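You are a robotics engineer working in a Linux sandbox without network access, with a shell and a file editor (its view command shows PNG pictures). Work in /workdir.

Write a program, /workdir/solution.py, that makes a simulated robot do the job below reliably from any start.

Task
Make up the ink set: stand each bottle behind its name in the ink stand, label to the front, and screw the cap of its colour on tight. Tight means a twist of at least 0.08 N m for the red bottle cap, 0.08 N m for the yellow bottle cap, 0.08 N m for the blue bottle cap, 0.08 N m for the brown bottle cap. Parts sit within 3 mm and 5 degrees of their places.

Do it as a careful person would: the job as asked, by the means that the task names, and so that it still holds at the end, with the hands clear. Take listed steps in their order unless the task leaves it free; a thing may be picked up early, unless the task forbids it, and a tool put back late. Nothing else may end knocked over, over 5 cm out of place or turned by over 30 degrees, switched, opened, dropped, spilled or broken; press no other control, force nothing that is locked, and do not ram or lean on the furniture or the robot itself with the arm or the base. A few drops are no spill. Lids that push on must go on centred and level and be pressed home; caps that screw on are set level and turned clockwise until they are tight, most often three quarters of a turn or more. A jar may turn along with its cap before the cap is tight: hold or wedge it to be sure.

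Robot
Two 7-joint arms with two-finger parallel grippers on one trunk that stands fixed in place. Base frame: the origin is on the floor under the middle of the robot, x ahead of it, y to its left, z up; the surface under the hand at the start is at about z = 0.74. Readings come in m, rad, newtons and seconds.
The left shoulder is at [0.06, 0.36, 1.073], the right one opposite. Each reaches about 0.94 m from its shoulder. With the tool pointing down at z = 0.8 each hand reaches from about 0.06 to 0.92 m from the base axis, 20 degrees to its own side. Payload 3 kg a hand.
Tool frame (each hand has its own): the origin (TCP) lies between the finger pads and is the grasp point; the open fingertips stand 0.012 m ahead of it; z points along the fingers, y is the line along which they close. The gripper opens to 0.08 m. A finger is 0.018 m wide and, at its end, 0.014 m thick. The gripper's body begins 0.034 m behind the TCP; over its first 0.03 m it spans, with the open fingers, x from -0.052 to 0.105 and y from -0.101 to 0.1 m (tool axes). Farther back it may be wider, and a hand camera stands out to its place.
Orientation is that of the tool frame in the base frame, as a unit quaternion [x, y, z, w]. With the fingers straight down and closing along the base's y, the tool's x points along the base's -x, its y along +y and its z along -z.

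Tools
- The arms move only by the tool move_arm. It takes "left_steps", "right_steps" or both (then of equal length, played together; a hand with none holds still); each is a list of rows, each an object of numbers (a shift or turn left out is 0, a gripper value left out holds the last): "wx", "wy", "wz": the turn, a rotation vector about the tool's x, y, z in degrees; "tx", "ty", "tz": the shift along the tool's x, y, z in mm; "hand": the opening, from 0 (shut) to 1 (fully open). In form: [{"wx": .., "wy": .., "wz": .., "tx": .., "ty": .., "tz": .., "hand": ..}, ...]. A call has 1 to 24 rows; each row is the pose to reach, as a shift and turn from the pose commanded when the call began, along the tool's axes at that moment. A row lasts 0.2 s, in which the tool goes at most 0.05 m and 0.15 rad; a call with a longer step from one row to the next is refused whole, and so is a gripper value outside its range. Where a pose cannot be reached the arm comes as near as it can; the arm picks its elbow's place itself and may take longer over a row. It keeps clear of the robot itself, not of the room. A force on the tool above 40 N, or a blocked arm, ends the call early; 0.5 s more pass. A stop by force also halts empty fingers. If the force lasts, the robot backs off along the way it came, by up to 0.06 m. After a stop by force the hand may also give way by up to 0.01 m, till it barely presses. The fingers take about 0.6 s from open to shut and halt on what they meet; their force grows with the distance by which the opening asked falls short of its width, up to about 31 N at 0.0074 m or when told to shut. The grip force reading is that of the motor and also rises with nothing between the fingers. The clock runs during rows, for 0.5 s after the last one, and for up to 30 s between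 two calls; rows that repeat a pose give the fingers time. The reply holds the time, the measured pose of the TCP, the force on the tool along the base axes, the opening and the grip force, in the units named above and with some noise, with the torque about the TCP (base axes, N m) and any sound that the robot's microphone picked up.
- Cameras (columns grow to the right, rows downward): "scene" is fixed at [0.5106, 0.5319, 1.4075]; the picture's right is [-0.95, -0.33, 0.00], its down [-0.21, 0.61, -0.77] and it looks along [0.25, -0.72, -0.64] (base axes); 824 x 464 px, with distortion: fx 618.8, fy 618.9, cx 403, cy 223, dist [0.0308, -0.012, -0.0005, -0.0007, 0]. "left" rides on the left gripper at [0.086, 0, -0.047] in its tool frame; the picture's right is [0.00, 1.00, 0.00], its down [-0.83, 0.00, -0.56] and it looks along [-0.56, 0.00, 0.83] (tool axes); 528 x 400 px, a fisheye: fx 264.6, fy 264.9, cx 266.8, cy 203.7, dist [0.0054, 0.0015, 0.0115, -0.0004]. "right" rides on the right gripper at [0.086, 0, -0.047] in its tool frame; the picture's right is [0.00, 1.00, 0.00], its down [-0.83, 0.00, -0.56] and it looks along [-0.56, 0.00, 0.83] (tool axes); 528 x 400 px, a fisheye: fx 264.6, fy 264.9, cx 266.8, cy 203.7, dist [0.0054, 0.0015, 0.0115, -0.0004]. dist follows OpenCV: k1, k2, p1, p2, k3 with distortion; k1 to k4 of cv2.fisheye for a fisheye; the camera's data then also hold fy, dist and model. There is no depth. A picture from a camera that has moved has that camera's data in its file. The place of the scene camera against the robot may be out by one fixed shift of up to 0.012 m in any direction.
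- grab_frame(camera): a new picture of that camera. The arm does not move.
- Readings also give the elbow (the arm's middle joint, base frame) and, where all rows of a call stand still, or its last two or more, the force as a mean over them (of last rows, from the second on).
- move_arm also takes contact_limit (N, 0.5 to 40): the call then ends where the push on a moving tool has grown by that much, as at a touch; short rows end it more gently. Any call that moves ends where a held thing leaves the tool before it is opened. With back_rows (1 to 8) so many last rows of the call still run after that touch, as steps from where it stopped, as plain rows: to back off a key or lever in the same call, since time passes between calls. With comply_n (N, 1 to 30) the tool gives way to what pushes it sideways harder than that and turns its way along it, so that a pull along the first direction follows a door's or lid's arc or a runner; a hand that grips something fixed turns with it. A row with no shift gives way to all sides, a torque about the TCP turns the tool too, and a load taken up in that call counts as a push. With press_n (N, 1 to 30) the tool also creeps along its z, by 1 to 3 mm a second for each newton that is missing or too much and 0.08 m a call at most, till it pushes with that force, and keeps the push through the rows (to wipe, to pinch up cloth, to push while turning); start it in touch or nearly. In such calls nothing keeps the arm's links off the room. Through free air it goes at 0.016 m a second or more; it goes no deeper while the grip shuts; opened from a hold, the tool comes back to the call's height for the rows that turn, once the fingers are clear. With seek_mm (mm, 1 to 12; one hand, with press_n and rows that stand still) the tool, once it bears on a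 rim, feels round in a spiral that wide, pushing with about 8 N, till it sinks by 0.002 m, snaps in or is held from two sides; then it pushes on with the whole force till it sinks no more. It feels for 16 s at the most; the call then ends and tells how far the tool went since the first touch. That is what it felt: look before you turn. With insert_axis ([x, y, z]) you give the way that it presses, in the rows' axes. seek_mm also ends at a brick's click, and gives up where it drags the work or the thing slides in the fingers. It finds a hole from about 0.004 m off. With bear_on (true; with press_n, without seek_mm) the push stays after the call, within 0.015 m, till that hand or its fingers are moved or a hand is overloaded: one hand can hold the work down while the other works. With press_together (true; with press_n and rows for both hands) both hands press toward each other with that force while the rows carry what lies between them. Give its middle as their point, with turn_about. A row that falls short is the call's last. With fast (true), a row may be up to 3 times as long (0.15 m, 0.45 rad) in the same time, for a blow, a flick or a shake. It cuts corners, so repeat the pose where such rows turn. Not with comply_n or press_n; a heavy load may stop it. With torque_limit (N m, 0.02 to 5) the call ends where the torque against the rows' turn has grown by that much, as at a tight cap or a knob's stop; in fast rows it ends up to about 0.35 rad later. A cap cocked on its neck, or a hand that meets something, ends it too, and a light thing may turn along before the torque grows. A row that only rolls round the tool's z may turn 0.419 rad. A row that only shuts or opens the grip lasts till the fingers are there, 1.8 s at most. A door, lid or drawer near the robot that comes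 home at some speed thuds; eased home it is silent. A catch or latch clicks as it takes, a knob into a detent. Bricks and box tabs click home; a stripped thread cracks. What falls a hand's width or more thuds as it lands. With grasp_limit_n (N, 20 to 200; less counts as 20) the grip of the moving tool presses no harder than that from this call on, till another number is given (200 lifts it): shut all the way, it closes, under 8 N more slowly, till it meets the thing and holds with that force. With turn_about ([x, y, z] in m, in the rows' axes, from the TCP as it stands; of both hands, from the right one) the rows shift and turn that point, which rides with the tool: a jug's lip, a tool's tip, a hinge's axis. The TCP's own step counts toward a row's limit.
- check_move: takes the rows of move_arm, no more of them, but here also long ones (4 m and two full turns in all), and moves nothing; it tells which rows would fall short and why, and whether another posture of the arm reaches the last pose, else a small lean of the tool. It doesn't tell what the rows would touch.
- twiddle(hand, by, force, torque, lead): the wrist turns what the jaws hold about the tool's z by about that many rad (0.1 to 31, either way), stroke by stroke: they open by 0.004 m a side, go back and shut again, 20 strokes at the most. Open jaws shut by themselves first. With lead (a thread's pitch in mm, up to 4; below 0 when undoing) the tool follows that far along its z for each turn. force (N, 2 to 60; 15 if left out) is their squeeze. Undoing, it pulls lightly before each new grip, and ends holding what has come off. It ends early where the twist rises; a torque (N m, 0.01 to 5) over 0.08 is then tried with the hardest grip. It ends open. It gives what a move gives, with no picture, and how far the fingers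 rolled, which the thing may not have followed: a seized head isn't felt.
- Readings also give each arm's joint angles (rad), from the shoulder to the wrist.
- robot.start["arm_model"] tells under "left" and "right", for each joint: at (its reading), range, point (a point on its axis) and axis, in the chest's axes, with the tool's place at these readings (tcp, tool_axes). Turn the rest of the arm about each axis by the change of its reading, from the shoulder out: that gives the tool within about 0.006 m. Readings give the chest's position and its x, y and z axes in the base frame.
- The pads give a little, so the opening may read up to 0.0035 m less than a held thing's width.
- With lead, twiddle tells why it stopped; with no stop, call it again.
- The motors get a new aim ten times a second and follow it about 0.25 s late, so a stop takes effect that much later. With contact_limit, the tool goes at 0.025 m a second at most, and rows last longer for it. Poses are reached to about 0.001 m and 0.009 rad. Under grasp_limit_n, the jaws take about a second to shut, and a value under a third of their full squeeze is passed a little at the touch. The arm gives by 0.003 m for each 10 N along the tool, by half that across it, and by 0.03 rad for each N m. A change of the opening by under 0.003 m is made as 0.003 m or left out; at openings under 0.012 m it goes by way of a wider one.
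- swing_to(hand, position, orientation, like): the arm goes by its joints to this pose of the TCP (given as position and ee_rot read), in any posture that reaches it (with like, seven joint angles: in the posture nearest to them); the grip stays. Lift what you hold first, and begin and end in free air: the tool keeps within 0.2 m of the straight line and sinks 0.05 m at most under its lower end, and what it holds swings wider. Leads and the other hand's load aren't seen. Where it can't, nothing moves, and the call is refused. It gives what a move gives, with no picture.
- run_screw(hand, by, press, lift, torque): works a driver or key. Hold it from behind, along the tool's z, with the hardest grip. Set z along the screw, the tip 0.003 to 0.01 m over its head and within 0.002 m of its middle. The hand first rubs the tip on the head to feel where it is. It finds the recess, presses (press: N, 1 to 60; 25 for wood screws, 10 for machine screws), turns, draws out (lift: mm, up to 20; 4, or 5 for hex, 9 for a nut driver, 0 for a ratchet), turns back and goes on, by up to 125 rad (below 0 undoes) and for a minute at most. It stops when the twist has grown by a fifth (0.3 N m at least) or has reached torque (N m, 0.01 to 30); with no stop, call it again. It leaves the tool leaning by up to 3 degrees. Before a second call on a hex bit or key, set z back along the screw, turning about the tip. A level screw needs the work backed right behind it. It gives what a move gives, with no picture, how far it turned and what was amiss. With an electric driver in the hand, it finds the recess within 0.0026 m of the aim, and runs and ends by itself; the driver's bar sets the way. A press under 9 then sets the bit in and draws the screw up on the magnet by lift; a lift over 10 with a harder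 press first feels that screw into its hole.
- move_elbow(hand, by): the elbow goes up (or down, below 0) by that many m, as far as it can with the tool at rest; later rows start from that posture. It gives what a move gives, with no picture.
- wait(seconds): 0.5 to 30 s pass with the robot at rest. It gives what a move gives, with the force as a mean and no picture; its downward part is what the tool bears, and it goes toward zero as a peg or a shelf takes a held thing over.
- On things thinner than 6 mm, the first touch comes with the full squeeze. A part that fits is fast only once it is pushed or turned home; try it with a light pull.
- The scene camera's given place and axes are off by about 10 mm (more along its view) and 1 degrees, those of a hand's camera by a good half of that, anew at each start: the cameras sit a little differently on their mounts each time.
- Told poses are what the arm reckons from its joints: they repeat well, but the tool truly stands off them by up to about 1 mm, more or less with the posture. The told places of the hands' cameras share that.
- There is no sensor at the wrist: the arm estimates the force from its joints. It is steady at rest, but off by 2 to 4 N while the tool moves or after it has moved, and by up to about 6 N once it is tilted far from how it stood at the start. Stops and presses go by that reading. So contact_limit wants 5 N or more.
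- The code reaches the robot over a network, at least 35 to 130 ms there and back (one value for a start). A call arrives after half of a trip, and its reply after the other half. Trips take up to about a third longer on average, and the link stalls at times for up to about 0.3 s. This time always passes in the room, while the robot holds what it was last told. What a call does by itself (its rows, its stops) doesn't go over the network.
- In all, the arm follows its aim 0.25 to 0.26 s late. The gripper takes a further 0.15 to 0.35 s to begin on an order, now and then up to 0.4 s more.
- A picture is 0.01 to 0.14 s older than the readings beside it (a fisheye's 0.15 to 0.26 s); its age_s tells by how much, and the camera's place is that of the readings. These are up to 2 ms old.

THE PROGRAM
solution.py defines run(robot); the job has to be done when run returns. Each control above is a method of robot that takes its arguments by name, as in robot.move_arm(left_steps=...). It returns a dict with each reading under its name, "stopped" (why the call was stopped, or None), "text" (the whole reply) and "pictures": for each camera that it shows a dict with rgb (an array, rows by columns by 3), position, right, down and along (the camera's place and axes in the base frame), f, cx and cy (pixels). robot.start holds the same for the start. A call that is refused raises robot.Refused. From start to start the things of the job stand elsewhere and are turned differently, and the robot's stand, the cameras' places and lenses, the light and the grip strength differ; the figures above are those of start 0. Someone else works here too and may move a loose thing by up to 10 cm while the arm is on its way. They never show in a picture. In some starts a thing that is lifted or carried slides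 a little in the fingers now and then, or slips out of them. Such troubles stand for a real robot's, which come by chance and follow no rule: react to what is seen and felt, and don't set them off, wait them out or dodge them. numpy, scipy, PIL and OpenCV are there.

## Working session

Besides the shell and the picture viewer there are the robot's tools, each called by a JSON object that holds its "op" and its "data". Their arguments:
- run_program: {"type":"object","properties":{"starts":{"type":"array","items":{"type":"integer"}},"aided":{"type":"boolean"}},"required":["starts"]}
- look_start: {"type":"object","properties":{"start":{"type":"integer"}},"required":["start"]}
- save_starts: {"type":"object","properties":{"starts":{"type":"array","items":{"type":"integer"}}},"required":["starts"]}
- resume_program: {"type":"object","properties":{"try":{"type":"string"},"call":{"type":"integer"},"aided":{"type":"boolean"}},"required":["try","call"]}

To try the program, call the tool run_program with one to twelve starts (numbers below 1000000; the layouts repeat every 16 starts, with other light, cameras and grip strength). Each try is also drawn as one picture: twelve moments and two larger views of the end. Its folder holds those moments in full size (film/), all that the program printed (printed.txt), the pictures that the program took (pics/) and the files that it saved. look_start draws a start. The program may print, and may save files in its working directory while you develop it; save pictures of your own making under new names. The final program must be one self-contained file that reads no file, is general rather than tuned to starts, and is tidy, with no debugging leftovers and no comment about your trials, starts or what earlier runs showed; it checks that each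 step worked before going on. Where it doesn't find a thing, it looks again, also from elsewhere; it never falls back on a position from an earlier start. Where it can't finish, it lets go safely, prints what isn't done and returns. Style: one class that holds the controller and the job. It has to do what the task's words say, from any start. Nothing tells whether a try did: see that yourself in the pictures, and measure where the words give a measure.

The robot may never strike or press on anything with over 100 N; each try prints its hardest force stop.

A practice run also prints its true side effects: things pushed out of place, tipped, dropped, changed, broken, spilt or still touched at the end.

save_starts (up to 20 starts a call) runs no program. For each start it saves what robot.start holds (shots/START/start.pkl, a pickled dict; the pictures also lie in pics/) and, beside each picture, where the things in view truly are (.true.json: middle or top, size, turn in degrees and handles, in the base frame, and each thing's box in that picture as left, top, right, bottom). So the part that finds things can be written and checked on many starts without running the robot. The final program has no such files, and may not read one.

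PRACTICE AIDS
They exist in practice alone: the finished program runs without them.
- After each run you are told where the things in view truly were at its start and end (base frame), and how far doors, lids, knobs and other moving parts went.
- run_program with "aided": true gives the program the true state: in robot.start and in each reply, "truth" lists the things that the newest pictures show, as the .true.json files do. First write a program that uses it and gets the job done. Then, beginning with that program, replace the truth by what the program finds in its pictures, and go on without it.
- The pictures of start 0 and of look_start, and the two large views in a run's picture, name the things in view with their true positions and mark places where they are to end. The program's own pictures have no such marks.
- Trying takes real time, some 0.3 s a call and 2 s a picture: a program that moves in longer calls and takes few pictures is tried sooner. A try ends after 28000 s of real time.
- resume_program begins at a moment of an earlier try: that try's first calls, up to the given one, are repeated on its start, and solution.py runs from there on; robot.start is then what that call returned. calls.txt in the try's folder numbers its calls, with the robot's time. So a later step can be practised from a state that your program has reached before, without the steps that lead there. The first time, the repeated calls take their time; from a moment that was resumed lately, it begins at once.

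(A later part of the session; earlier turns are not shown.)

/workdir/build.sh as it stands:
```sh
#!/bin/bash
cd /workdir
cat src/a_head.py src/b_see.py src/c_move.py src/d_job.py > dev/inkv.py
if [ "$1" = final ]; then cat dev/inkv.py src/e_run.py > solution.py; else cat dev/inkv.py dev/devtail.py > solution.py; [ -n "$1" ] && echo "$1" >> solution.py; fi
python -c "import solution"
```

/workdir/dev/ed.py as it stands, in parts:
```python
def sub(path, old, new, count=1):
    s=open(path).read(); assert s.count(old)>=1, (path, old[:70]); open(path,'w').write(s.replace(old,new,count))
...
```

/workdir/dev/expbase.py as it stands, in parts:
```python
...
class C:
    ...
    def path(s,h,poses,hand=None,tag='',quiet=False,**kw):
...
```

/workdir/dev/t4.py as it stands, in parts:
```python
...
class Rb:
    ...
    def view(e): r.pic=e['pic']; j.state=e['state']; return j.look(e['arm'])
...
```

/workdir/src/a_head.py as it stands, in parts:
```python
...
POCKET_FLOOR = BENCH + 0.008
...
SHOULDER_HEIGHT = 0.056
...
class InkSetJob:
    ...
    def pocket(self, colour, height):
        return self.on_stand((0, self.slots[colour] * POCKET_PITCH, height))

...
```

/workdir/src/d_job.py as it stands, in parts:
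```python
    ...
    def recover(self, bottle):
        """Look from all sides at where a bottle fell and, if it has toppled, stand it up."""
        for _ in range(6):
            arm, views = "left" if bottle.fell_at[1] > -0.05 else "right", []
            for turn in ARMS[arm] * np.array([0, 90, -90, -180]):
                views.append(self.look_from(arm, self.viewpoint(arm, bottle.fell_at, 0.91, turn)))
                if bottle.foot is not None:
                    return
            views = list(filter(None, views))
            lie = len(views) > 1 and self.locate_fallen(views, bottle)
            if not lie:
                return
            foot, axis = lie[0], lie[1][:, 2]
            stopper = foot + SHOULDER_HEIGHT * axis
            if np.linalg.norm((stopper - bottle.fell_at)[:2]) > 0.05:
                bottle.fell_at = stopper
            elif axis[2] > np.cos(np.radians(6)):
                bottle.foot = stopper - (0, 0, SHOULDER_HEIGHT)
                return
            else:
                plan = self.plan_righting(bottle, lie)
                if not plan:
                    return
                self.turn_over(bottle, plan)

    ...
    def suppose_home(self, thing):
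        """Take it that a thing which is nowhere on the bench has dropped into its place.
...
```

{"op": "run_program", "data": {"starts": [213,214,215,216], "aided": true}}

```text
start 213: the program ran to its end; ended at 603 s after 321 calls; force stops 0; side effects: none; picture: runs/024_start213/film.png
truly, at the start (base frame, m): madder ink bottle middle [0.595, 0.221, 0.775], turned -78.0 degrees; weld ink bottle middle [0.64, 0.018, 0.775], turned 90.0 degrees; woad ink bottle middle [0.616, 0.125, 0.775], turned -85.0 degrees; walnut ink bottle middle [0.766, 0.24, 0.775], turned -70.0 degrees; red bottle cap middle [0.678, -0.217, 0.748], turned -115.0 degrees; yellow bottle cap middle [0.715, -0.096, 0.748], turned -152.0 degrees; blue bottle cap middle [0.761, -0.201, 0.748], turned -146.0 degrees; brown bottle cap middle [0.616, -0.12, 0.748], turned -62.0 degrees; ink stand middle [0.78, 0.03, 0.754], turned -90.0 degrees; pine brush head middle [0.8, 0.378, 0.786], turned -90.0 degrees; brush yoke middle [0.67, 0.47, 0.745], turned -87.0 degrees; hemp brush head middle [0.8, 0.419, 0.786], turned -90.0 degrees; flax brush head middle [0.8, 0.46, 0.786], turned -90.0 degrees
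truly, at the end (base frame, m): madder ink bottle middle [0.78, 0.108, 0.783], turned -90.0 degrees; weld ink bottle middle [0.78, 0.056, 0.783], turned -91.0 degrees; woad ink bottle middle [0.731, -0.018, 0.775], turned -91.0 degrees; walnut ink bottle middle [0.779, -0.048, 0.783], turned -91.0 degrees; red bottle cap middle [0.678, -0.217, 0.748], turned -115.0 degrees; yellow bottle cap middle [0.715, -0.096, 0.748], turned -152.0 degrees; blue bottle cap middle [0.761, -0.201, 0.748], turned -146.0 degrees; brown bottle cap middle [0.616, -0.12, 0.748], turned -62.0 degrees; brush yoke middle [0.67, 0.47, 0.745], turned -87.0 degrees; grooved cheek middle [0.61, -0.635, 0.75], turned -90.0 degrees; grooved cheek middle [0.658, -0.635, 0.75], turned 90.0 degrees; mould divider middle [0.74, -0.565, 0.75], turned -87.0 degrees; flax brush head middle [0.8, 0.46, 0.786], turned -90.0 degrees; heather brush head middle [0.8, 0.501, 0.786], turned -90.0 degrees; hemp brush head middle [0.8, 0.419, 0.786], turned -90.0 degrees; rush brush head middle [0.8, 0.542, 0.786], turned -90.0 degrees
{'SLID ': 0, 'TRUE SLIDE': 0, 'DROPPED': 4, 'NO ROUTE': 0, 'NOT SEEN': 0, 'PICK = False': 0, 'LOOK_FROM': 76, 'LOWER': 4, 'TURN_OVER': 1} Not done: the blue bottle is not in its pocket; the brown bottle is not in its pocket; the red cap is not screwed on tight; the yellow cap is not screwed on tight; the blue cap is not screwed on tight; the brown cap is not screwed on tight

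start 214: the program ran to its end; ended at 1766 s after 950 calls; force stops 0; side effects: none; picture: runs/024_start214/film.png
truly, at the start (base frame, m): madder ink bottle middle [0.64, 0.274, 0.775], turned -63.0 degrees; weld ink bottle middle [0.63, 0.062, 0.775], turned 86.0 degrees; woad ink bottle middle [0.555, 0.076, 0.775], turned -57.0 degrees; walnut ink bottle middle [0.618, 0.152, 0.775], turned -63.0 degrees; red bottle cap middle [0.728, -0.161, 0.748], turned 138.0 degrees; yellow bottle cap middle [0.603, -0.01, 0.748], turned -32.0 degrees; blue bottle cap middle [0.561, -0.149, 0.748], turned -42.0 degrees; brown bottle cap middle [0.631, -0.157, 0.748], turned -88.0 degrees; pine brush head middle [0.75, 0.378, 0.786], turned -90.0 degrees; ink stand middle [0.73, 0.03, 0.754], turned -90.0 degrees; hemp brush head middle [0.75, 0.419, 0.786], turned -90.0 degrees; flax brush head middle [0.75, 0.46, 0.786], turned -90.0 degrees; brush yoke middle [0.62, 0.47, 0.745], turned -87.0 degrees; ink set leaflet middle [0.898, -0.025, 0.873], turned -85.0 degrees
truly, at the end (base frame, m): madder ink bottle middle [0.73, 0.109, 0.783], turned -90.0 degrees; weld ink bottle middle [0.649, 0.251, 0.775], turned -91.0 degrees; woad ink bottle middle [0.729, 0.005, 0.783], turned -90.0 degrees; walnut ink bottle middle [0.549, 0.25, 0.775], turned -90.0 degrees; red bottle cap middle [0.728, -0.161, 0.748], turned 138.0 degrees; yellow bottle cap middle [0.603, -0.01, 0.748], turned -32.0 degrees; blue bottle cap middle [0.561, -0.149, 0.748], turned -42.0 degrees; brown bottle cap middle [0.631, -0.157, 0.748], turned -88.0 degrees; brush yoke middle [0.62, 0.47, 0.745], turned -87.0 degrees; grooved cheek middle [0.56, -0.635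, 0.75], turned -90.0 degrees; grooved cheek middle [0.608, -0.635, 0.75], turned 90.0 degrees; flax brush head middle [0.75, 0.46, 0.786], turned -90.0 degrees; heather brush head middle [0.75, 0.501, 0.786], turned -90.0 degrees; mould divider middle [0.69, -0.565, 0.75], turned -87.0 degrees; hemp brush head middle [0.75, 0.419, 0.786], turned -90.0 degrees; rush brush head middle [0.75, 0.542, 0.786], turned -90.0 degrees
{'SLID ': 0, 'TRUE SLIDE': 0, 'DROPPED': 4, 'NO ROUTE': 0, 'NOT SEEN': 0, 'PICK = False': 0, 'LOOK_FROM': 301, 'LOWER': 14, 'TURN_OVER': 1} Not done: the red bottle is not in its pocket; the yellow bottle is not in its pocket; the blue bottle is not in its pocket; the brown bottle is not in its pocket; the red cap is not screwed on tight; the yellow cap is not screwed on tight; the blue cap is not screwed on tight; the brown cap is not

start 215: the program ran to its end; ended at 691 s after 346 calls; force stops 0; side effects: none; picture: runs/024_start215/film.png
truly, at the start (base frame, m): madder ink bottle middle [0.771, 0.314, 0.775], turned -107.0 degrees; weld ink bottle middle [0.738, 0.083, 0.775], turned -97.0 degrees; woad ink bottle middle [0.684, 0.223, 0.775], turned -108.0 degrees; walnut ink bottle middle [0.842, 0.288, 0.775], turned -31.0 degrees; red bottle cap middle [0.799, -0.156, 0.748], turned 117.0 degrees; yellow bottle cap middle [0.736, -0.069, 0.748], turned 17.0 degrees; blue bottle cap middle [0.793, -0.23, 0.748], turned 31.0 degrees; brown bottle cap middle [0.677, -0.169, 0.748], turned -114.0 degrees; mould divider middle [0.79, -0.565, 0.75], turned -87.0 degrees; grooved cheek middle [0.66, -0.635, 0.75], turned -90.0 degrees; grooved cheek middle [0.708, -0.635, 0.75], turned 90.0 degrees; mould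 divider middle [0.79, -0.612, 0.75], turned -92.0 degrees
truly, at the end (base frame, m): madder ink bottle middle [0.83, 0.108, 0.783], turned -90.0 degrees; weld ink bottle middle [0.746, 0.052, 0.775], turned 60.0 degrees; woad ink bottle middle [0.83, 0.003, 0.783], turned -90.0 degrees; walnut ink bottle middle [0.83, -0.049, 0.783], turned -90.0 degrees; red bottle cap middle [0.799, -0.156, 0.748], turned 117.0 degrees; yellow bottle cap middle [0.736, -0.069, 0.748], turned 17.0 degrees; blue bottle cap middle [0.793, -0.23, 0.748], turned 31.0 degrees; brown bottle cap middle [0.677, -0.169, 0.748], turned -114.0 degrees; grooved cheek middle [0.66, -0.635, 0.75], turned -90.0 degrees; brush yoke middle [0.72, 0.47, 0.745], turned -87.0 degrees; grooved cheek middle [0.708, -0.635, 0.75], turned 90.0 degrees; mould divider middle [0.79, -0.565, 0.75], turned -87.0 degrees; flax brush head middle [0.85, 0.46, 0.786], turned -90.0 degrees; heather brush head middle [0.85, 0.501, 0.786], turned -90.0 degrees; mould divider middle [0.79, -0.612, 0.75], turned -92.0 degrees; hemp brush head middle [0.85, 0.419, 0.786], turned -90.0 degrees
{'SLID ': 0, 'TRUE SLIDE': 0, 'DROPPED': 4, 'NO ROUTE': 0, 'NOT SEEN': 0, 'PICK = False': 0, 'LOOK_FROM': 79, 'LOWER': 5, 'TURN_OVER': 2} Not done: the red bottle is not in its pocket; the yellow bottle is not in its pocket; the red cap is not screwed on tight; the yellow cap is not screwed on tight; the blue cap is not screwed on tight; the brown cap is not screwed on tight

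start 216: the program ran to its end; ended at 1651 s after 817 calls; force stops 0; side effects: none; picture: runs/024_start216/film.png
truly, at the start (base frame, m): madder ink bottle middle [0.601, 0.28, 0.775], turned -64.0 degrees; weld ink bottle middle [0.619, 0.035, 0.775], turned -90.0 degrees; woad ink bottle middle [0.707, 0.153, 0.775], turned -158.0 degrees; walnut ink bottle middle [0.678, 0.302, 0.775], turned -113.0 degrees; red bottle cap middle [0.674, -0.158, 0.748], turned -79.0 degrees; yellow bottle cap middle [0.697, 0.017, 0.748], turned 152.0 degrees; blue bottle cap middle [0.817, -0.133, 0.748], turned -107.0 degrees; brown bottle cap middle [0.645, -0.066, 0.748], turned -60.0 degrees; pine brush head middle [0.8, 0.428, 0.786], turned -90.0 degrees; hemp brush head middle [0.8, 0.469, 0.786], turned -90.0 degrees; brush yoke middle [0.67, 0.52, 0.745], turned -87.0 degrees; flax brush head middle [0.8, 0.51, 0.786], turned -90.0 degrees; ink stand middle [0.78, 0.08, 0.754], turned -90.0 degrees; heather brush head middle [0.8, 0.551, 0.786], turned -90.0 degrees
truly, at the end (base frame, m): madder ink bottle middle [0.781, 0.157, 0.783], turned -90.0 degrees; weld ink bottle middle [0.62, 0.299, 0.775], turned -90.0 degrees; woad ink bottle middle [0.781, 0.054, 0.783], turned -90.0 degrees; walnut ink bottle middle [0.602, -0.141, 0.775], turned -89.0 degrees; red bottle cap middle [0.674, -0.158, 0.748], turned -79.0 degrees; yellow bottle cap middle [0.697, 0.017, 0.748], turned 152.0 degrees; blue bottle cap middle [0.817, -0.133, 0.748], turned -107.0 degrees; brown bottle cap middle [0.645, -0.066, 0.748], turned -60.0 degrees; grooved cheek middle [0.61, -0.585, 0.75], turned -90.0 degrees; brush yoke middle [0.67, 0.52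, 0.745], turned -87.0 degrees; grooved cheek middle [0.658, -0.585, 0.75], turned 90.0 degrees; mould divider middle [0.74, -0.515, 0.75], turned -87.0 degrees; mould divider middle [0.74, -0.562, 0.75], turned -92.0 degrees; hemp brush head middle [0.8, 0.469, 0.786], turned -90.0 degrees; flax brush head middle [0.8, 0.51, 0.786], turned -90.0 degrees; pine brush head middle [0.8, 0.428, 0.786], turned -90.0 degrees
{'SLID ': 0, 'TRUE SLIDE': 0, 'DROPPED': 4, 'NO ROUTE': 0, 'NOT SEEN': 0, 'PICK = False': 0, 'LOOK_FROM': 196, 'LOWER': 18, 'TURN_OVER': 4} Not done: the yellow bottle is not in its pocket; the blue bottle is not in its pocket; the brown bottle is not in its pocket; the red cap is not screwed on tight; the yellow cap is not screwed on tight; the blue cap is not screwed on tight; the brown cap is not screwed on tight
```

```bash
cd /workdir && cat > dev/fall.sh <<'E'
#!/bin/bash
for r in "$@"; do echo == $r; grep -E "INJECTED|TRUE LIE|LOCATE|PLAN|NO ROUTE|MOVE|PICK = F|Stopped|Error" $r/trace.txt | grep -vE "injected drop|force on the tool|the force|the f *$" | sed -E 's/\((view[0-9]+,?)+\) //; s/ bottle//g; s/array//g; s/  +/ /g; s/ cpu.*//; s/PLAN_RIGHTING \w+ \(.*\) = /RIGHT /; s/LOCATE_FALLEN \w+ = /LOC /; s/(plan\(\w+ \w+ \w+) .*/\1/; s/\.[0-9]\b//g' | cut -c1-${W:-130} | head -${N:-40}; done
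E
chmod +x dev/fall.sh; N=30 dev/fall.sh runs/024_start213 runs/024_start215 runs/024_start214
```

```text
== runs/024_start213
 74 PLAN (red,yellow,blue,brown) = plan(yellow left home
 93 INJECTED yellow hand [-40 15 852] [(([-57, 9, 775. ]), 0, -164)]
 100 PLAN (red,yellow,blue,brown) = plan(blue left home
 115 INJECTED blue hand [ -0 -25 854] [(([-48, -48. , 775. ]), 0, -91)]
 131 PLAN (red,yellow,blue,brown) = plan(red left home
 143 INJECTED red hand [ -0. 78 852] [(([ 13, 66. , 792. ]), 53, -101)]
 171 TRUE LIE red [26, 27, 28, 29] [([0.793, 0.096, 0.792], 53, -101)]
 171 LOC ([771 113 769],az -39 tilt 51)
 171 RIGHT turn(left [815 77 814 -39 5. 0. ] -> [679 109 813. -60. 45. 0. ])
 205 PLAN (red,yellow,blue,brown) = plan(brown left home
 220 INJECTED brown hand [ -0 -78. 855] [(([ -1., -77., 783.]), 0, -90)]
 247 TRUE LIE brown [35, 36, 37, 38] [([0.779, -0.047, 0.783], 0, -90)]
 247 LOC ([778 -46 747],az -0 tilt 1)
 284 PLAN (red,yellow,blue) = plan(yellow left home
 337 PLAN (red,blue) = plan(red left home
 391 PLAN (blue) = None
 414 TRUE LIE brown [71, 72, 73, 74] [([0.779, -0.048, 0.783], 0, -91)]
 414 LOC ([776 -48 747],az 13 tilt 3)
 459 PLAN (blue) = None
 481 TRUE LIE brown [85, 86, 87, 88] [([0.779, -0.048, 0.783], 0, -91)]
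 481 LOC ([778 -47 747],az 47 tilt 1)
 526 PLAN (blue) = None
 549 TRUE LIE brown [99, 100, 101, 102] [([0.779, -0.048, 0.783], 0, -91)]
 549 LOC ([778 -47 747],az -30 tilt 1)
 594 PLAN (blue) = None
== runs/024_start215
 79 PLAN (red,yellow,blue,brown) = plan(yellow left home
 91 INJECTED yellow hand [ -0 26. 854] [(([ -7, 25, 796. ]), 14, -90)]
 119 TRUE LIE yellow [17, 18, 19, 20] [([0.823, 0.056, 0.796], 14, -90)]
 119 LOC ([829 56 761],az 180 tilt 13)
 119 RIGHT turn(left [813 56 832 -0 10. 0. ] -> [750 50 813. -30. 0. 180. ])
 179 PLAN (red,yellow,blue,brown) = plan(blue left home
 198 INJECTED blue hand [-77 -32 855] [(([-144, -40, 775. ]), 0, -99)]
 216 PLAN (red,yellow,blue,brown) = plan(brown left home
 232 INJECTED brown hand [ -1 -77 856] [(([ 4, -74, 796. ]), 11, -89)]
 259 TRUE LIE brown [37, 38, 39, 40] [([0.834, -0.044, 0.796], 11, -89)]
 259 LOC ([828 -46 761],az 35 tilt 10)
 259 RIGHT turn(right [838 -39 833 34 15. 0. ] -> [669 -89. 813. 0. 25. 0. ])
 304 PLAN (red,yellow,blue,brown) = plan(red left home
 324 INJECTED red hand [ -1. 78 855] [(([ -0, 77, 783. ]), 0, -90)]
 351 TRUE LIE red [47, 48, 49, 50] [([0.83, 0.108, 0.783], 0, -90)]
 351 LOC ([827 110 748],az -45 tilt 2)
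 388 PLAN (yellow,blue,brown) = plan(blue left home
 440 PLAN (yellow,brown) = plan(brown right home
 509 PLAN (yellow) = None
 529 TRUE LIE red [82, 83, 84, 85] [([0.83, 0.108, 0.783], 0, -90)]
 529 LOC ([825 108 748],az -1 tilt 3)
 567 PLAN (yellow) = None
 587 TRUE LIE red [93, 94, 95, 96] [([0.83, 0.108, 0.783], 0, -90)]
 587 LOC ([826 107 748],az 22 tilt 3)
 624 PLAN (yellow) = None
 645 TRUE LIE red [104, 105, 106, 107] [([0.83, 0.108, 0.783], 0, -90)]
 645 LOC ([827 107 748],az 39 tilt 2)
 683 PLAN (yellow) = None
== runs/024_start214
 92 PLAN (red,yellow,blue,brown) = plan(yellow left home
 114 INJECTED yellow hand [ 0 24 853] [(([ 4, 21, 800. ]), 19, -96)]
 140 TRUE LIE yellow [19, 20, 21, 22] [([0.734, 0.053, 0], 19, -96)]
 140 LOC ([721 59 767],az -28 tilt 20)
 140 RIGHT turn(left [ 744. 48. 835 -207 0. 0. ] -> [649 70 813. -30. 20. 180. ])
 183 PLAN (red,yellow,blue,brown) = plan(blue right home
 202 INJECTED blue hand [ -0 -26 852] [(([ -0, -26, 783. ]), 0, -90)]
 237 TRUE LIE blue [28, 29, 30, 31] [([0.729, 0.005, 0.783], 0, -90)]
 237 LOC ([729 6. 748],az -131 tilt 1)
 274 PLAN (red,yellow,brown) = plan(red left home
 287 INJECTED red hand [ -0 78 853] [(([ 0, 77, 783. ]), 0, -90)]
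 315 TRUE LIE red [43, 44, 45, 46] [([0.73, 0.109, 0.783], 0, -90)]
 315 LOC ([728 110 748],az -66 tilt 1)
 377 PLAN (yellow,brown) = plan(brown left spot
 390 INJECTED brown hand [-181 219 826] [(([-179. , 219, 775. ]), 0, -89)]
 451 PLAN (yellow,brown) = plan(yellow left spot
 527 PLAN (yellow,brown) = plan(brown left spot
 602 PLAN (yellow,brown) = plan(yellow left spot
 678 PLAN (yellow,brown) = plan(brown left spot
 754 PLAN (yellow,brown) = plan(yellow left spot
 828 PLAN (yellow,brown) = plan(brown left spot
 904 PLAN (yellow,brown) = plan(brown left spot
 980 PLAN (yellow,brown) = plan(yellow left spot
1056 PLAN (yellow,brown) = plan(yellow left spot
1131 PLAN (yellow,brown) = plan(brown left spot
1207 PLAN (yellow,brown) = plan(brown left spot
1283 PLAN (yellow,brown) = plan(yellow left spot
1358 PLAN (yellow,brown) = plan(yellow left spot
1433 PLAN (brown) = None
1453 TRUE LIE red [313, 314, 315, 316] [([0.73, 0.109, 0.783], 0, -90)]
```

```bash
cd /workdir && cat > /tmp/e.py <<'E'
import sys; sys.path.insert(0,'dev')
from ed import *
A,B,C,D=('src/a_head.py','src/b_see.py','src/c_move.py','src/d_job.py')
sub(D,'''                bottle.foot = stopper - (0, 0, SHOULDER_HEIGHT)
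                return
''','''                bottle.foot = stopper - (0, 0, SHOULDER_HEIGHT)
                if np.linalg.norm(bottle.foot - self.pocket(bottle.colour, POCKET_FLOOR)) < 0.01:
                    self.suppose_home(bottle)
                return
''')
E
python /tmp/e.py; ./build.sh "INJECT.update(cap=0, bottle=4, rows=(0.55,0.97), nocaps=1)"; N=22 dev/fall.sh runs/024_start216
```

```text
== runs/024_start216
 94 PLAN (red,yellow,blue,brown) = plan(yellow left home
 106 INJECTED yellow hand [ -1 26 851] [(([-107, 16. , 758. ]), 90, -90)]
 133 TRUE LIE yellow [20, 21, 22, 23] [([0.672, 0.096, 0.758], 90, -90)]
 133 LOC ([708 95 765],az -180 tilt 96)
 161 TRUE LIE yellow [24, 25, 26, 27] [([0.672, 0.096, 0.758], 90, -90)]
 161 LOC ([707 95 762],az 179 tilt 94)
 161 RIGHT turn(left [634 95 758 -0 45. 180. ] -> [679 80. 813. 0. 45. 0. ])
 236 PLAN (red,yellow,blue,brown) = plan(blue left home
 248 INJECTED blue hand [ -1 -26 853] [(([ -0, -26, 783. ]), 0, -90)]
 276 TRUE LIE blue [39, 40, 41, 42] [([0.78, 0.054, 0.783], 0, -90)]
 276 LOC ([779 54 747],az -31 tilt 1)
 314 PLAN (red,yellow,brown) = plan(red left home
 326 INJECTED red hand [ 0 79 853] [(([ 12, 77, 785. ]), 59, -90)]
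 355 TRUE LIE red [54, 55, 56, 57] [([0.792, 0.158, 0.785], 59, -90)]
 355 LOC ([765 158 761],az 0 tilt 53)
 355 RIGHT turn(left [823 158 805 180 0. 180. ] -> [679 160. 813. -60. 45. 0. ])
 447 PLAN (red,yellow,brown) = plan(red left home
 501 PLAN (yellow,brown) = plan(brown left spot
 521 INJECTED brown hand [-182. -219 826] [(([-194, -219, 758. ]), 90, 87)]
 555 TRUE LIE brown [84, 85, 86, 87] [([0.588, -0.141, 0.758], 90, 87)]
 555 LOC ([ 590 -106. 753],az -94 tilt 85)
 555 RIGHT turn(right [ 587 -147 757 -93 0. -180. ] -> [ 595 -141 758. 0. 5. 0. ])
```

{"op": "run_program", "data": {"starts": [213,214,215,216], "aided": true}}

```text
start 213: the program ran to its end; ended at 600 s after 311 calls; force stops 0; side effects: none; picture: runs/025_start213/film.png
truly, at the start (base frame, m): madder ink bottle middle [0.595, 0.221, 0.775], turned -78.0 degrees; weld ink bottle middle [0.64, 0.018, 0.775], turned 90.0 degrees; woad ink bottle middle [0.616, 0.125, 0.775], turned -85.0 degrees; walnut ink bottle middle [0.766, 0.24, 0.775], turned -70.0 degrees; red bottle cap middle [0.678, -0.217, 0.748], turned -115.0 degrees; yellow bottle cap middle [0.715, -0.096, 0.748], turned -152.0 degrees; blue bottle cap middle [0.761, -0.201, 0.748], turned -146.0 degrees; brown bottle cap middle [0.616, -0.12, 0.748], turned -62.0 degrees; ink stand middle [0.78, 0.03, 0.754], turned -90.0 degrees; pine brush head middle [0.8, 0.378, 0.786], turned -90.0 degrees; brush yoke middle [0.67, 0.47, 0.745], turned -87.0 degrees; hemp brush head middle [0.8, 0.419, 0.786], turned -90.0 degrees; flax brush head middle [0.8, 0.46, 0.786], turned -90.0 degrees
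truly, at the end (base frame, m): madder ink bottle middle [0.78, 0.107, 0.783], turned -90.0 degrees; weld ink bottle middle [0.779, 0.056, 0.783], turned -90.0 degrees; woad ink bottle middle [0.779, 0.004, 0.783], turned -90.0 degrees; walnut ink bottle middle [0.779, -0.048, 0.783], turned -90.0 degrees; red bottle cap middle [0.678, -0.217, 0.748], turned -115.0 degrees; yellow bottle cap middle [0.715, -0.096, 0.748], turned -152.0 degrees; blue bottle cap middle [0.761, -0.201, 0.748], turned -146.0 degrees; brown bottle cap middle [0.616, -0.12, 0.748], turned -62.0 degrees; brush yoke middle [0.67, 0.47, 0.745], turned -87.0 degrees; grooved cheek middle [0.61, -0.635, 0.75], turned -90.0 degrees; grooved cheek middle [0.658, -0.635, 0.75], turned 90.0 degrees; mould divider middle [0.74, -0.565, 0.75], turned -87.0 degrees; flax brush head middle [0.8, 0.46, 0.786], turned -90.0 degrees; heather brush head middle [0.8, 0.501, 0.786], turned -90.0 degrees; hemp brush head middle [0.8, 0.419, 0.786], turned -90.0 degrees; rush brush head middle [0.8, 0.542, 0.786], turned -90.0 degrees
{'SLID ': 0, 'TRUE SLIDE': 0, 'DROPPED': 4, 'NO ROUTE': 0, 'NOT SEEN': 0, 'PICK = False': 0, 'LOOK_FROM': 31, 'LOWER': 8, 'TURN_OVER': 3} Not done: the red cap is not screwed on tight; the yellow cap is not screwed on tight; the blue cap is not screwed on tight; the brown cap is not screwed on tight

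start 214: the program ran to its end; ended at 637 s after 350 calls; force stops 0; side effects: none; picture: runs/025_start214/film.png
truly, at the start (base frame, m): madder ink bottle middle [0.64, 0.274, 0.775], turned -63.0 degrees; weld ink bottle middle [0.63, 0.062, 0.775], turned 86.0 degrees; woad ink bottle middle [0.555, 0.076, 0.775], turned -57.0 degrees; walnut ink bottle middle [0.618, 0.152, 0.775], turned -63.0 degrees; red bottle cap middle [0.728, -0.161, 0.748], turned 138.0 degrees; yellow bottle cap middle [0.603, -0.01, 0.748], turned -32.0 degrees; blue bottle cap middle [0.561, -0.149, 0.748], turned -42.0 degrees; brown bottle cap middle [0.631, -0.157, 0.748], turned -88.0 degrees; pine brush head middle [0.75, 0.378, 0.786], turned -90.0 degrees; ink stand middle [0.73, 0.03, 0.754], turned -90.0 degrees; hemp brush head middle [0.75, 0.419, 0.786], turned -90.0 degrees; flax brush head middle [0.75, 0.46, 0.786], turned -90.0 degrees; brush yoke middle [0.62, 0.47, 0.745], turned -87.0 degrees; ink set leaflet middle [0.898, -0.025, 0.873], turned -85.0 degrees
truly, at the end (base frame, m): madder ink bottle middle [0.731, 0.108, 0.783], turned -90.0 degrees; weld ink bottle middle [0.731, 0.056, 0.783], turned -90.0 degrees; woad ink bottle middle [0.73, 0.004, 0.783], turned -90.0 degrees; walnut ink bottle middle [0.73, -0.048, 0.783], turned -90.0 degrees; red bottle cap middle [0.728, -0.161, 0.748], turned 138.0 degrees; yellow bottle cap middle [0.537, 0.024, 0.748], turned -34.0 degrees; blue bottle cap middle [0.561, -0.149, 0.748], turned -42.0 degrees; brown bottle cap middle [0.631, -0.157, 0.748], turned -88.0 degrees; brush yoke middle [0.62, 0.47, 0.745], turned -87.0 degrees; grooved cheek middle [0.56, -0.635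, 0.75], turned -90.0 degrees; grooved cheek middle [0.608, -0.635, 0.75], turned 90.0 degrees; flax brush head middle [0.75, 0.46, 0.786], turned -90.0 degrees; heather brush head middle [0.75, 0.501, 0.786], turned -90.0 degrees; mould divider middle [0.69, -0.565, 0.75], turned -87.0 degrees; hemp brush head middle [0.75, 0.419, 0.786], turned -90.0 degrees; rush brush head middle [0.75, 0.542, 0.786], turned -90.0 degrees
{'SLID ': 0, 'TRUE SLIDE': 0, 'DROPPED': 4, 'NO ROUTE': 0, 'NOT SEEN': 0, 'PICK = False': 0, 'LOOK_FROM': 67, 'LOWER': 7, 'TURN_OVER': 0} Not done: the red cap is not screwed on tight; the yellow cap is not screwed on tight; the blue cap is not screwed on tight; the brown cap is not screwed on tight

start 215: the program ran to its end; ended at 580 s after 324 calls; force stops 0; side effects: none; picture: runs/025_start215/film.png
truly, at the start (base frame, m): madder ink bottle middle [0.771, 0.314, 0.775], turned -107.0 degrees; weld ink bottle middle [0.738, 0.083, 0.775], turned -97.0 degrees; woad ink bottle middle [0.684, 0.223, 0.775], turned -108.0 degrees; walnut ink bottle middle [0.842, 0.288, 0.775], turned -31.0 degrees; red bottle cap middle [0.799, -0.156, 0.748], turned 117.0 degrees; yellow bottle cap middle [0.736, -0.069, 0.748], turned 17.0 degrees; blue bottle cap middle [0.793, -0.23, 0.748], turned 31.0 degrees; brown bottle cap middle [0.677, -0.169, 0.748], turned -114.0 degrees; mould divider middle [0.79, -0.565, 0.75], turned -87.0 degrees; grooved cheek middle [0.66, -0.635, 0.75], turned -90.0 degrees; grooved cheek middle [0.708, -0.635, 0.75], turned 90.0 degrees; mould divider middle [0.79, -0.612, 0.75], turned -92.0 degrees
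truly, at the end (base frame, m): madder ink bottle middle [0.83, 0.107, 0.783], turned -90.0 degrees; weld ink bottle middle [0.83, 0.056, 0.783], turned -90.0 degrees; woad ink bottle middle [0.83, 0.004, 0.783], turned -90.0 degrees; walnut ink bottle middle [0.83, -0.049, 0.783], turned -90.0 degrees; red bottle cap middle [0.799, -0.156, 0.748], turned 117.0 degrees; yellow bottle cap middle [0.736, -0.069, 0.748], turned 17.0 degrees; blue bottle cap middle [0.793, -0.23, 0.748], turned 31.0 degrees; brown bottle cap middle [0.677, -0.169, 0.748], turned -114.0 degrees; brush yoke middle [0.72, 0.47, 0.745], turned -87.0 degrees; grooved cheek middle [0.66, -0.635, 0.75], turned -90.0 degrees; grooved cheek middle [0.708, -0.635, 0.75], turned 90.0 degrees; mould divider middle [0.79, -0.565, 0.75], turned -87.0 degrees; heather brush head middle [0.85, 0.501, 0.786], turned -90.0 degrees; flax brush head middle [0.85, 0.46, 0.786], turned -90.0 degrees; mould divider middle [0.79, -0.612, 0.75], turned -92.0 degrees; rush brush head middle [0.85, 0.542, 0.786], turned -90.0 degrees
{'SLID ': 0, 'TRUE SLIDE': 0, 'DROPPED': 4, 'NO ROUTE': 0, 'NOT SEEN': 0, 'PICK = False': 2, 'LOOK_FROM': 28, 'LOWER': 9, 'TURN_OVER': 2} Not done: the red cap is not screwed on tight; the yellow cap is not screwed on tight; the blue cap is not screwed on tight; the brown cap is not screwed on tight

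start 216: the program ran to its end; ended at 588 s after 312 calls; force stops 0; side effects: none; picture: runs/025_start216/film.png
truly, at the start (base frame, m): madder ink bottle middle [0.601, 0.28, 0.775], turned -64.0 degrees; weld ink bottle middle [0.619, 0.035, 0.775], turned -90.0 degrees; woad ink bottle middle [0.707, 0.153, 0.775], turned -158.0 degrees; walnut ink bottle middle [0.678, 0.302, 0.775], turned -113.0 degrees; red bottle cap middle [0.674, -0.158, 0.748], turned -79.0 degrees; yellow bottle cap middle [0.697, 0.017, 0.748], turned 152.0 degrees; blue bottle cap middle [0.817, -0.133, 0.748], turned -107.0 degrees; brown bottle cap middle [0.645, -0.066, 0.748], turned -60.0 degrees; pine brush head middle [0.8, 0.428, 0.786], turned -90.0 degrees; hemp brush head middle [0.8, 0.469, 0.786], turned -90.0 degrees; brush yoke middle [0.67, 0.52, 0.745], turned -87.0 degrees; flax brush head middle [0.8, 0.51, 0.786], turned -90.0 degrees; ink stand middle [0.78, 0.08, 0.754], turned -90.0 degrees; heather brush head middle [0.8, 0.551, 0.786], turned -90.0 degrees
truly, at the end (base frame, m): madder ink bottle middle [0.78, 0.158, 0.783], turned -90.0 degrees; weld ink bottle middle [0.779, 0.107, 0.783], turned -90.0 degrees; woad ink bottle middle [0.78, 0.055, 0.783], turned -90.0 degrees; walnut ink bottle middle [0.78, 0.002, 0.783], turned -90.0 degrees; red bottle cap middle [0.674, -0.158, 0.748], turned -79.0 degrees; yellow bottle cap middle [0.697, 0.017, 0.748], turned 152.0 degrees; blue bottle cap middle [0.817, -0.133, 0.748], turned -107.0 degrees; brown bottle cap middle [0.645, -0.066, 0.748], turned -60.0 degrees; grooved cheek middle [0.61, -0.585, 0.75], turned -90.0 degrees; brush yoke middle [0.67, 0.52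, 0.745], turned -87.0 degrees; grooved cheek middle [0.658, -0.585, 0.75], turned 90.0 degrees; mould divider middle [0.74, -0.515, 0.75], turned -87.0 degrees; mould divider middle [0.74, -0.562, 0.75], turned -92.0 degrees; hemp brush head middle [0.8, 0.469, 0.786], turned -90.0 degrees; flax brush head middle [0.8, 0.51, 0.786], turned -90.0 degrees; pine brush head middle [0.8, 0.428, 0.786], turned -90.0 degrees
{'SLID ': 0, 'TRUE SLIDE': 0, 'DROPPED': 4, 'NO ROUTE': 0, 'NOT SEEN': 0, 'PICK = False': 1, 'LOOK_FROM': 34, 'LOWER': 7, 'TURN_OVER': 2} Not done: the red cap is not screwed on tight; the yellow cap is not screwed on tight; the blue cap is not screwed on tight; the brown cap is not screwed on tight
```

```bash
cd /workdir && ./build.sh "INJECT.update(cap=0, bottle=4, rows=(0.25,0.85), nocaps=1)"
```

```text
(no output)
```

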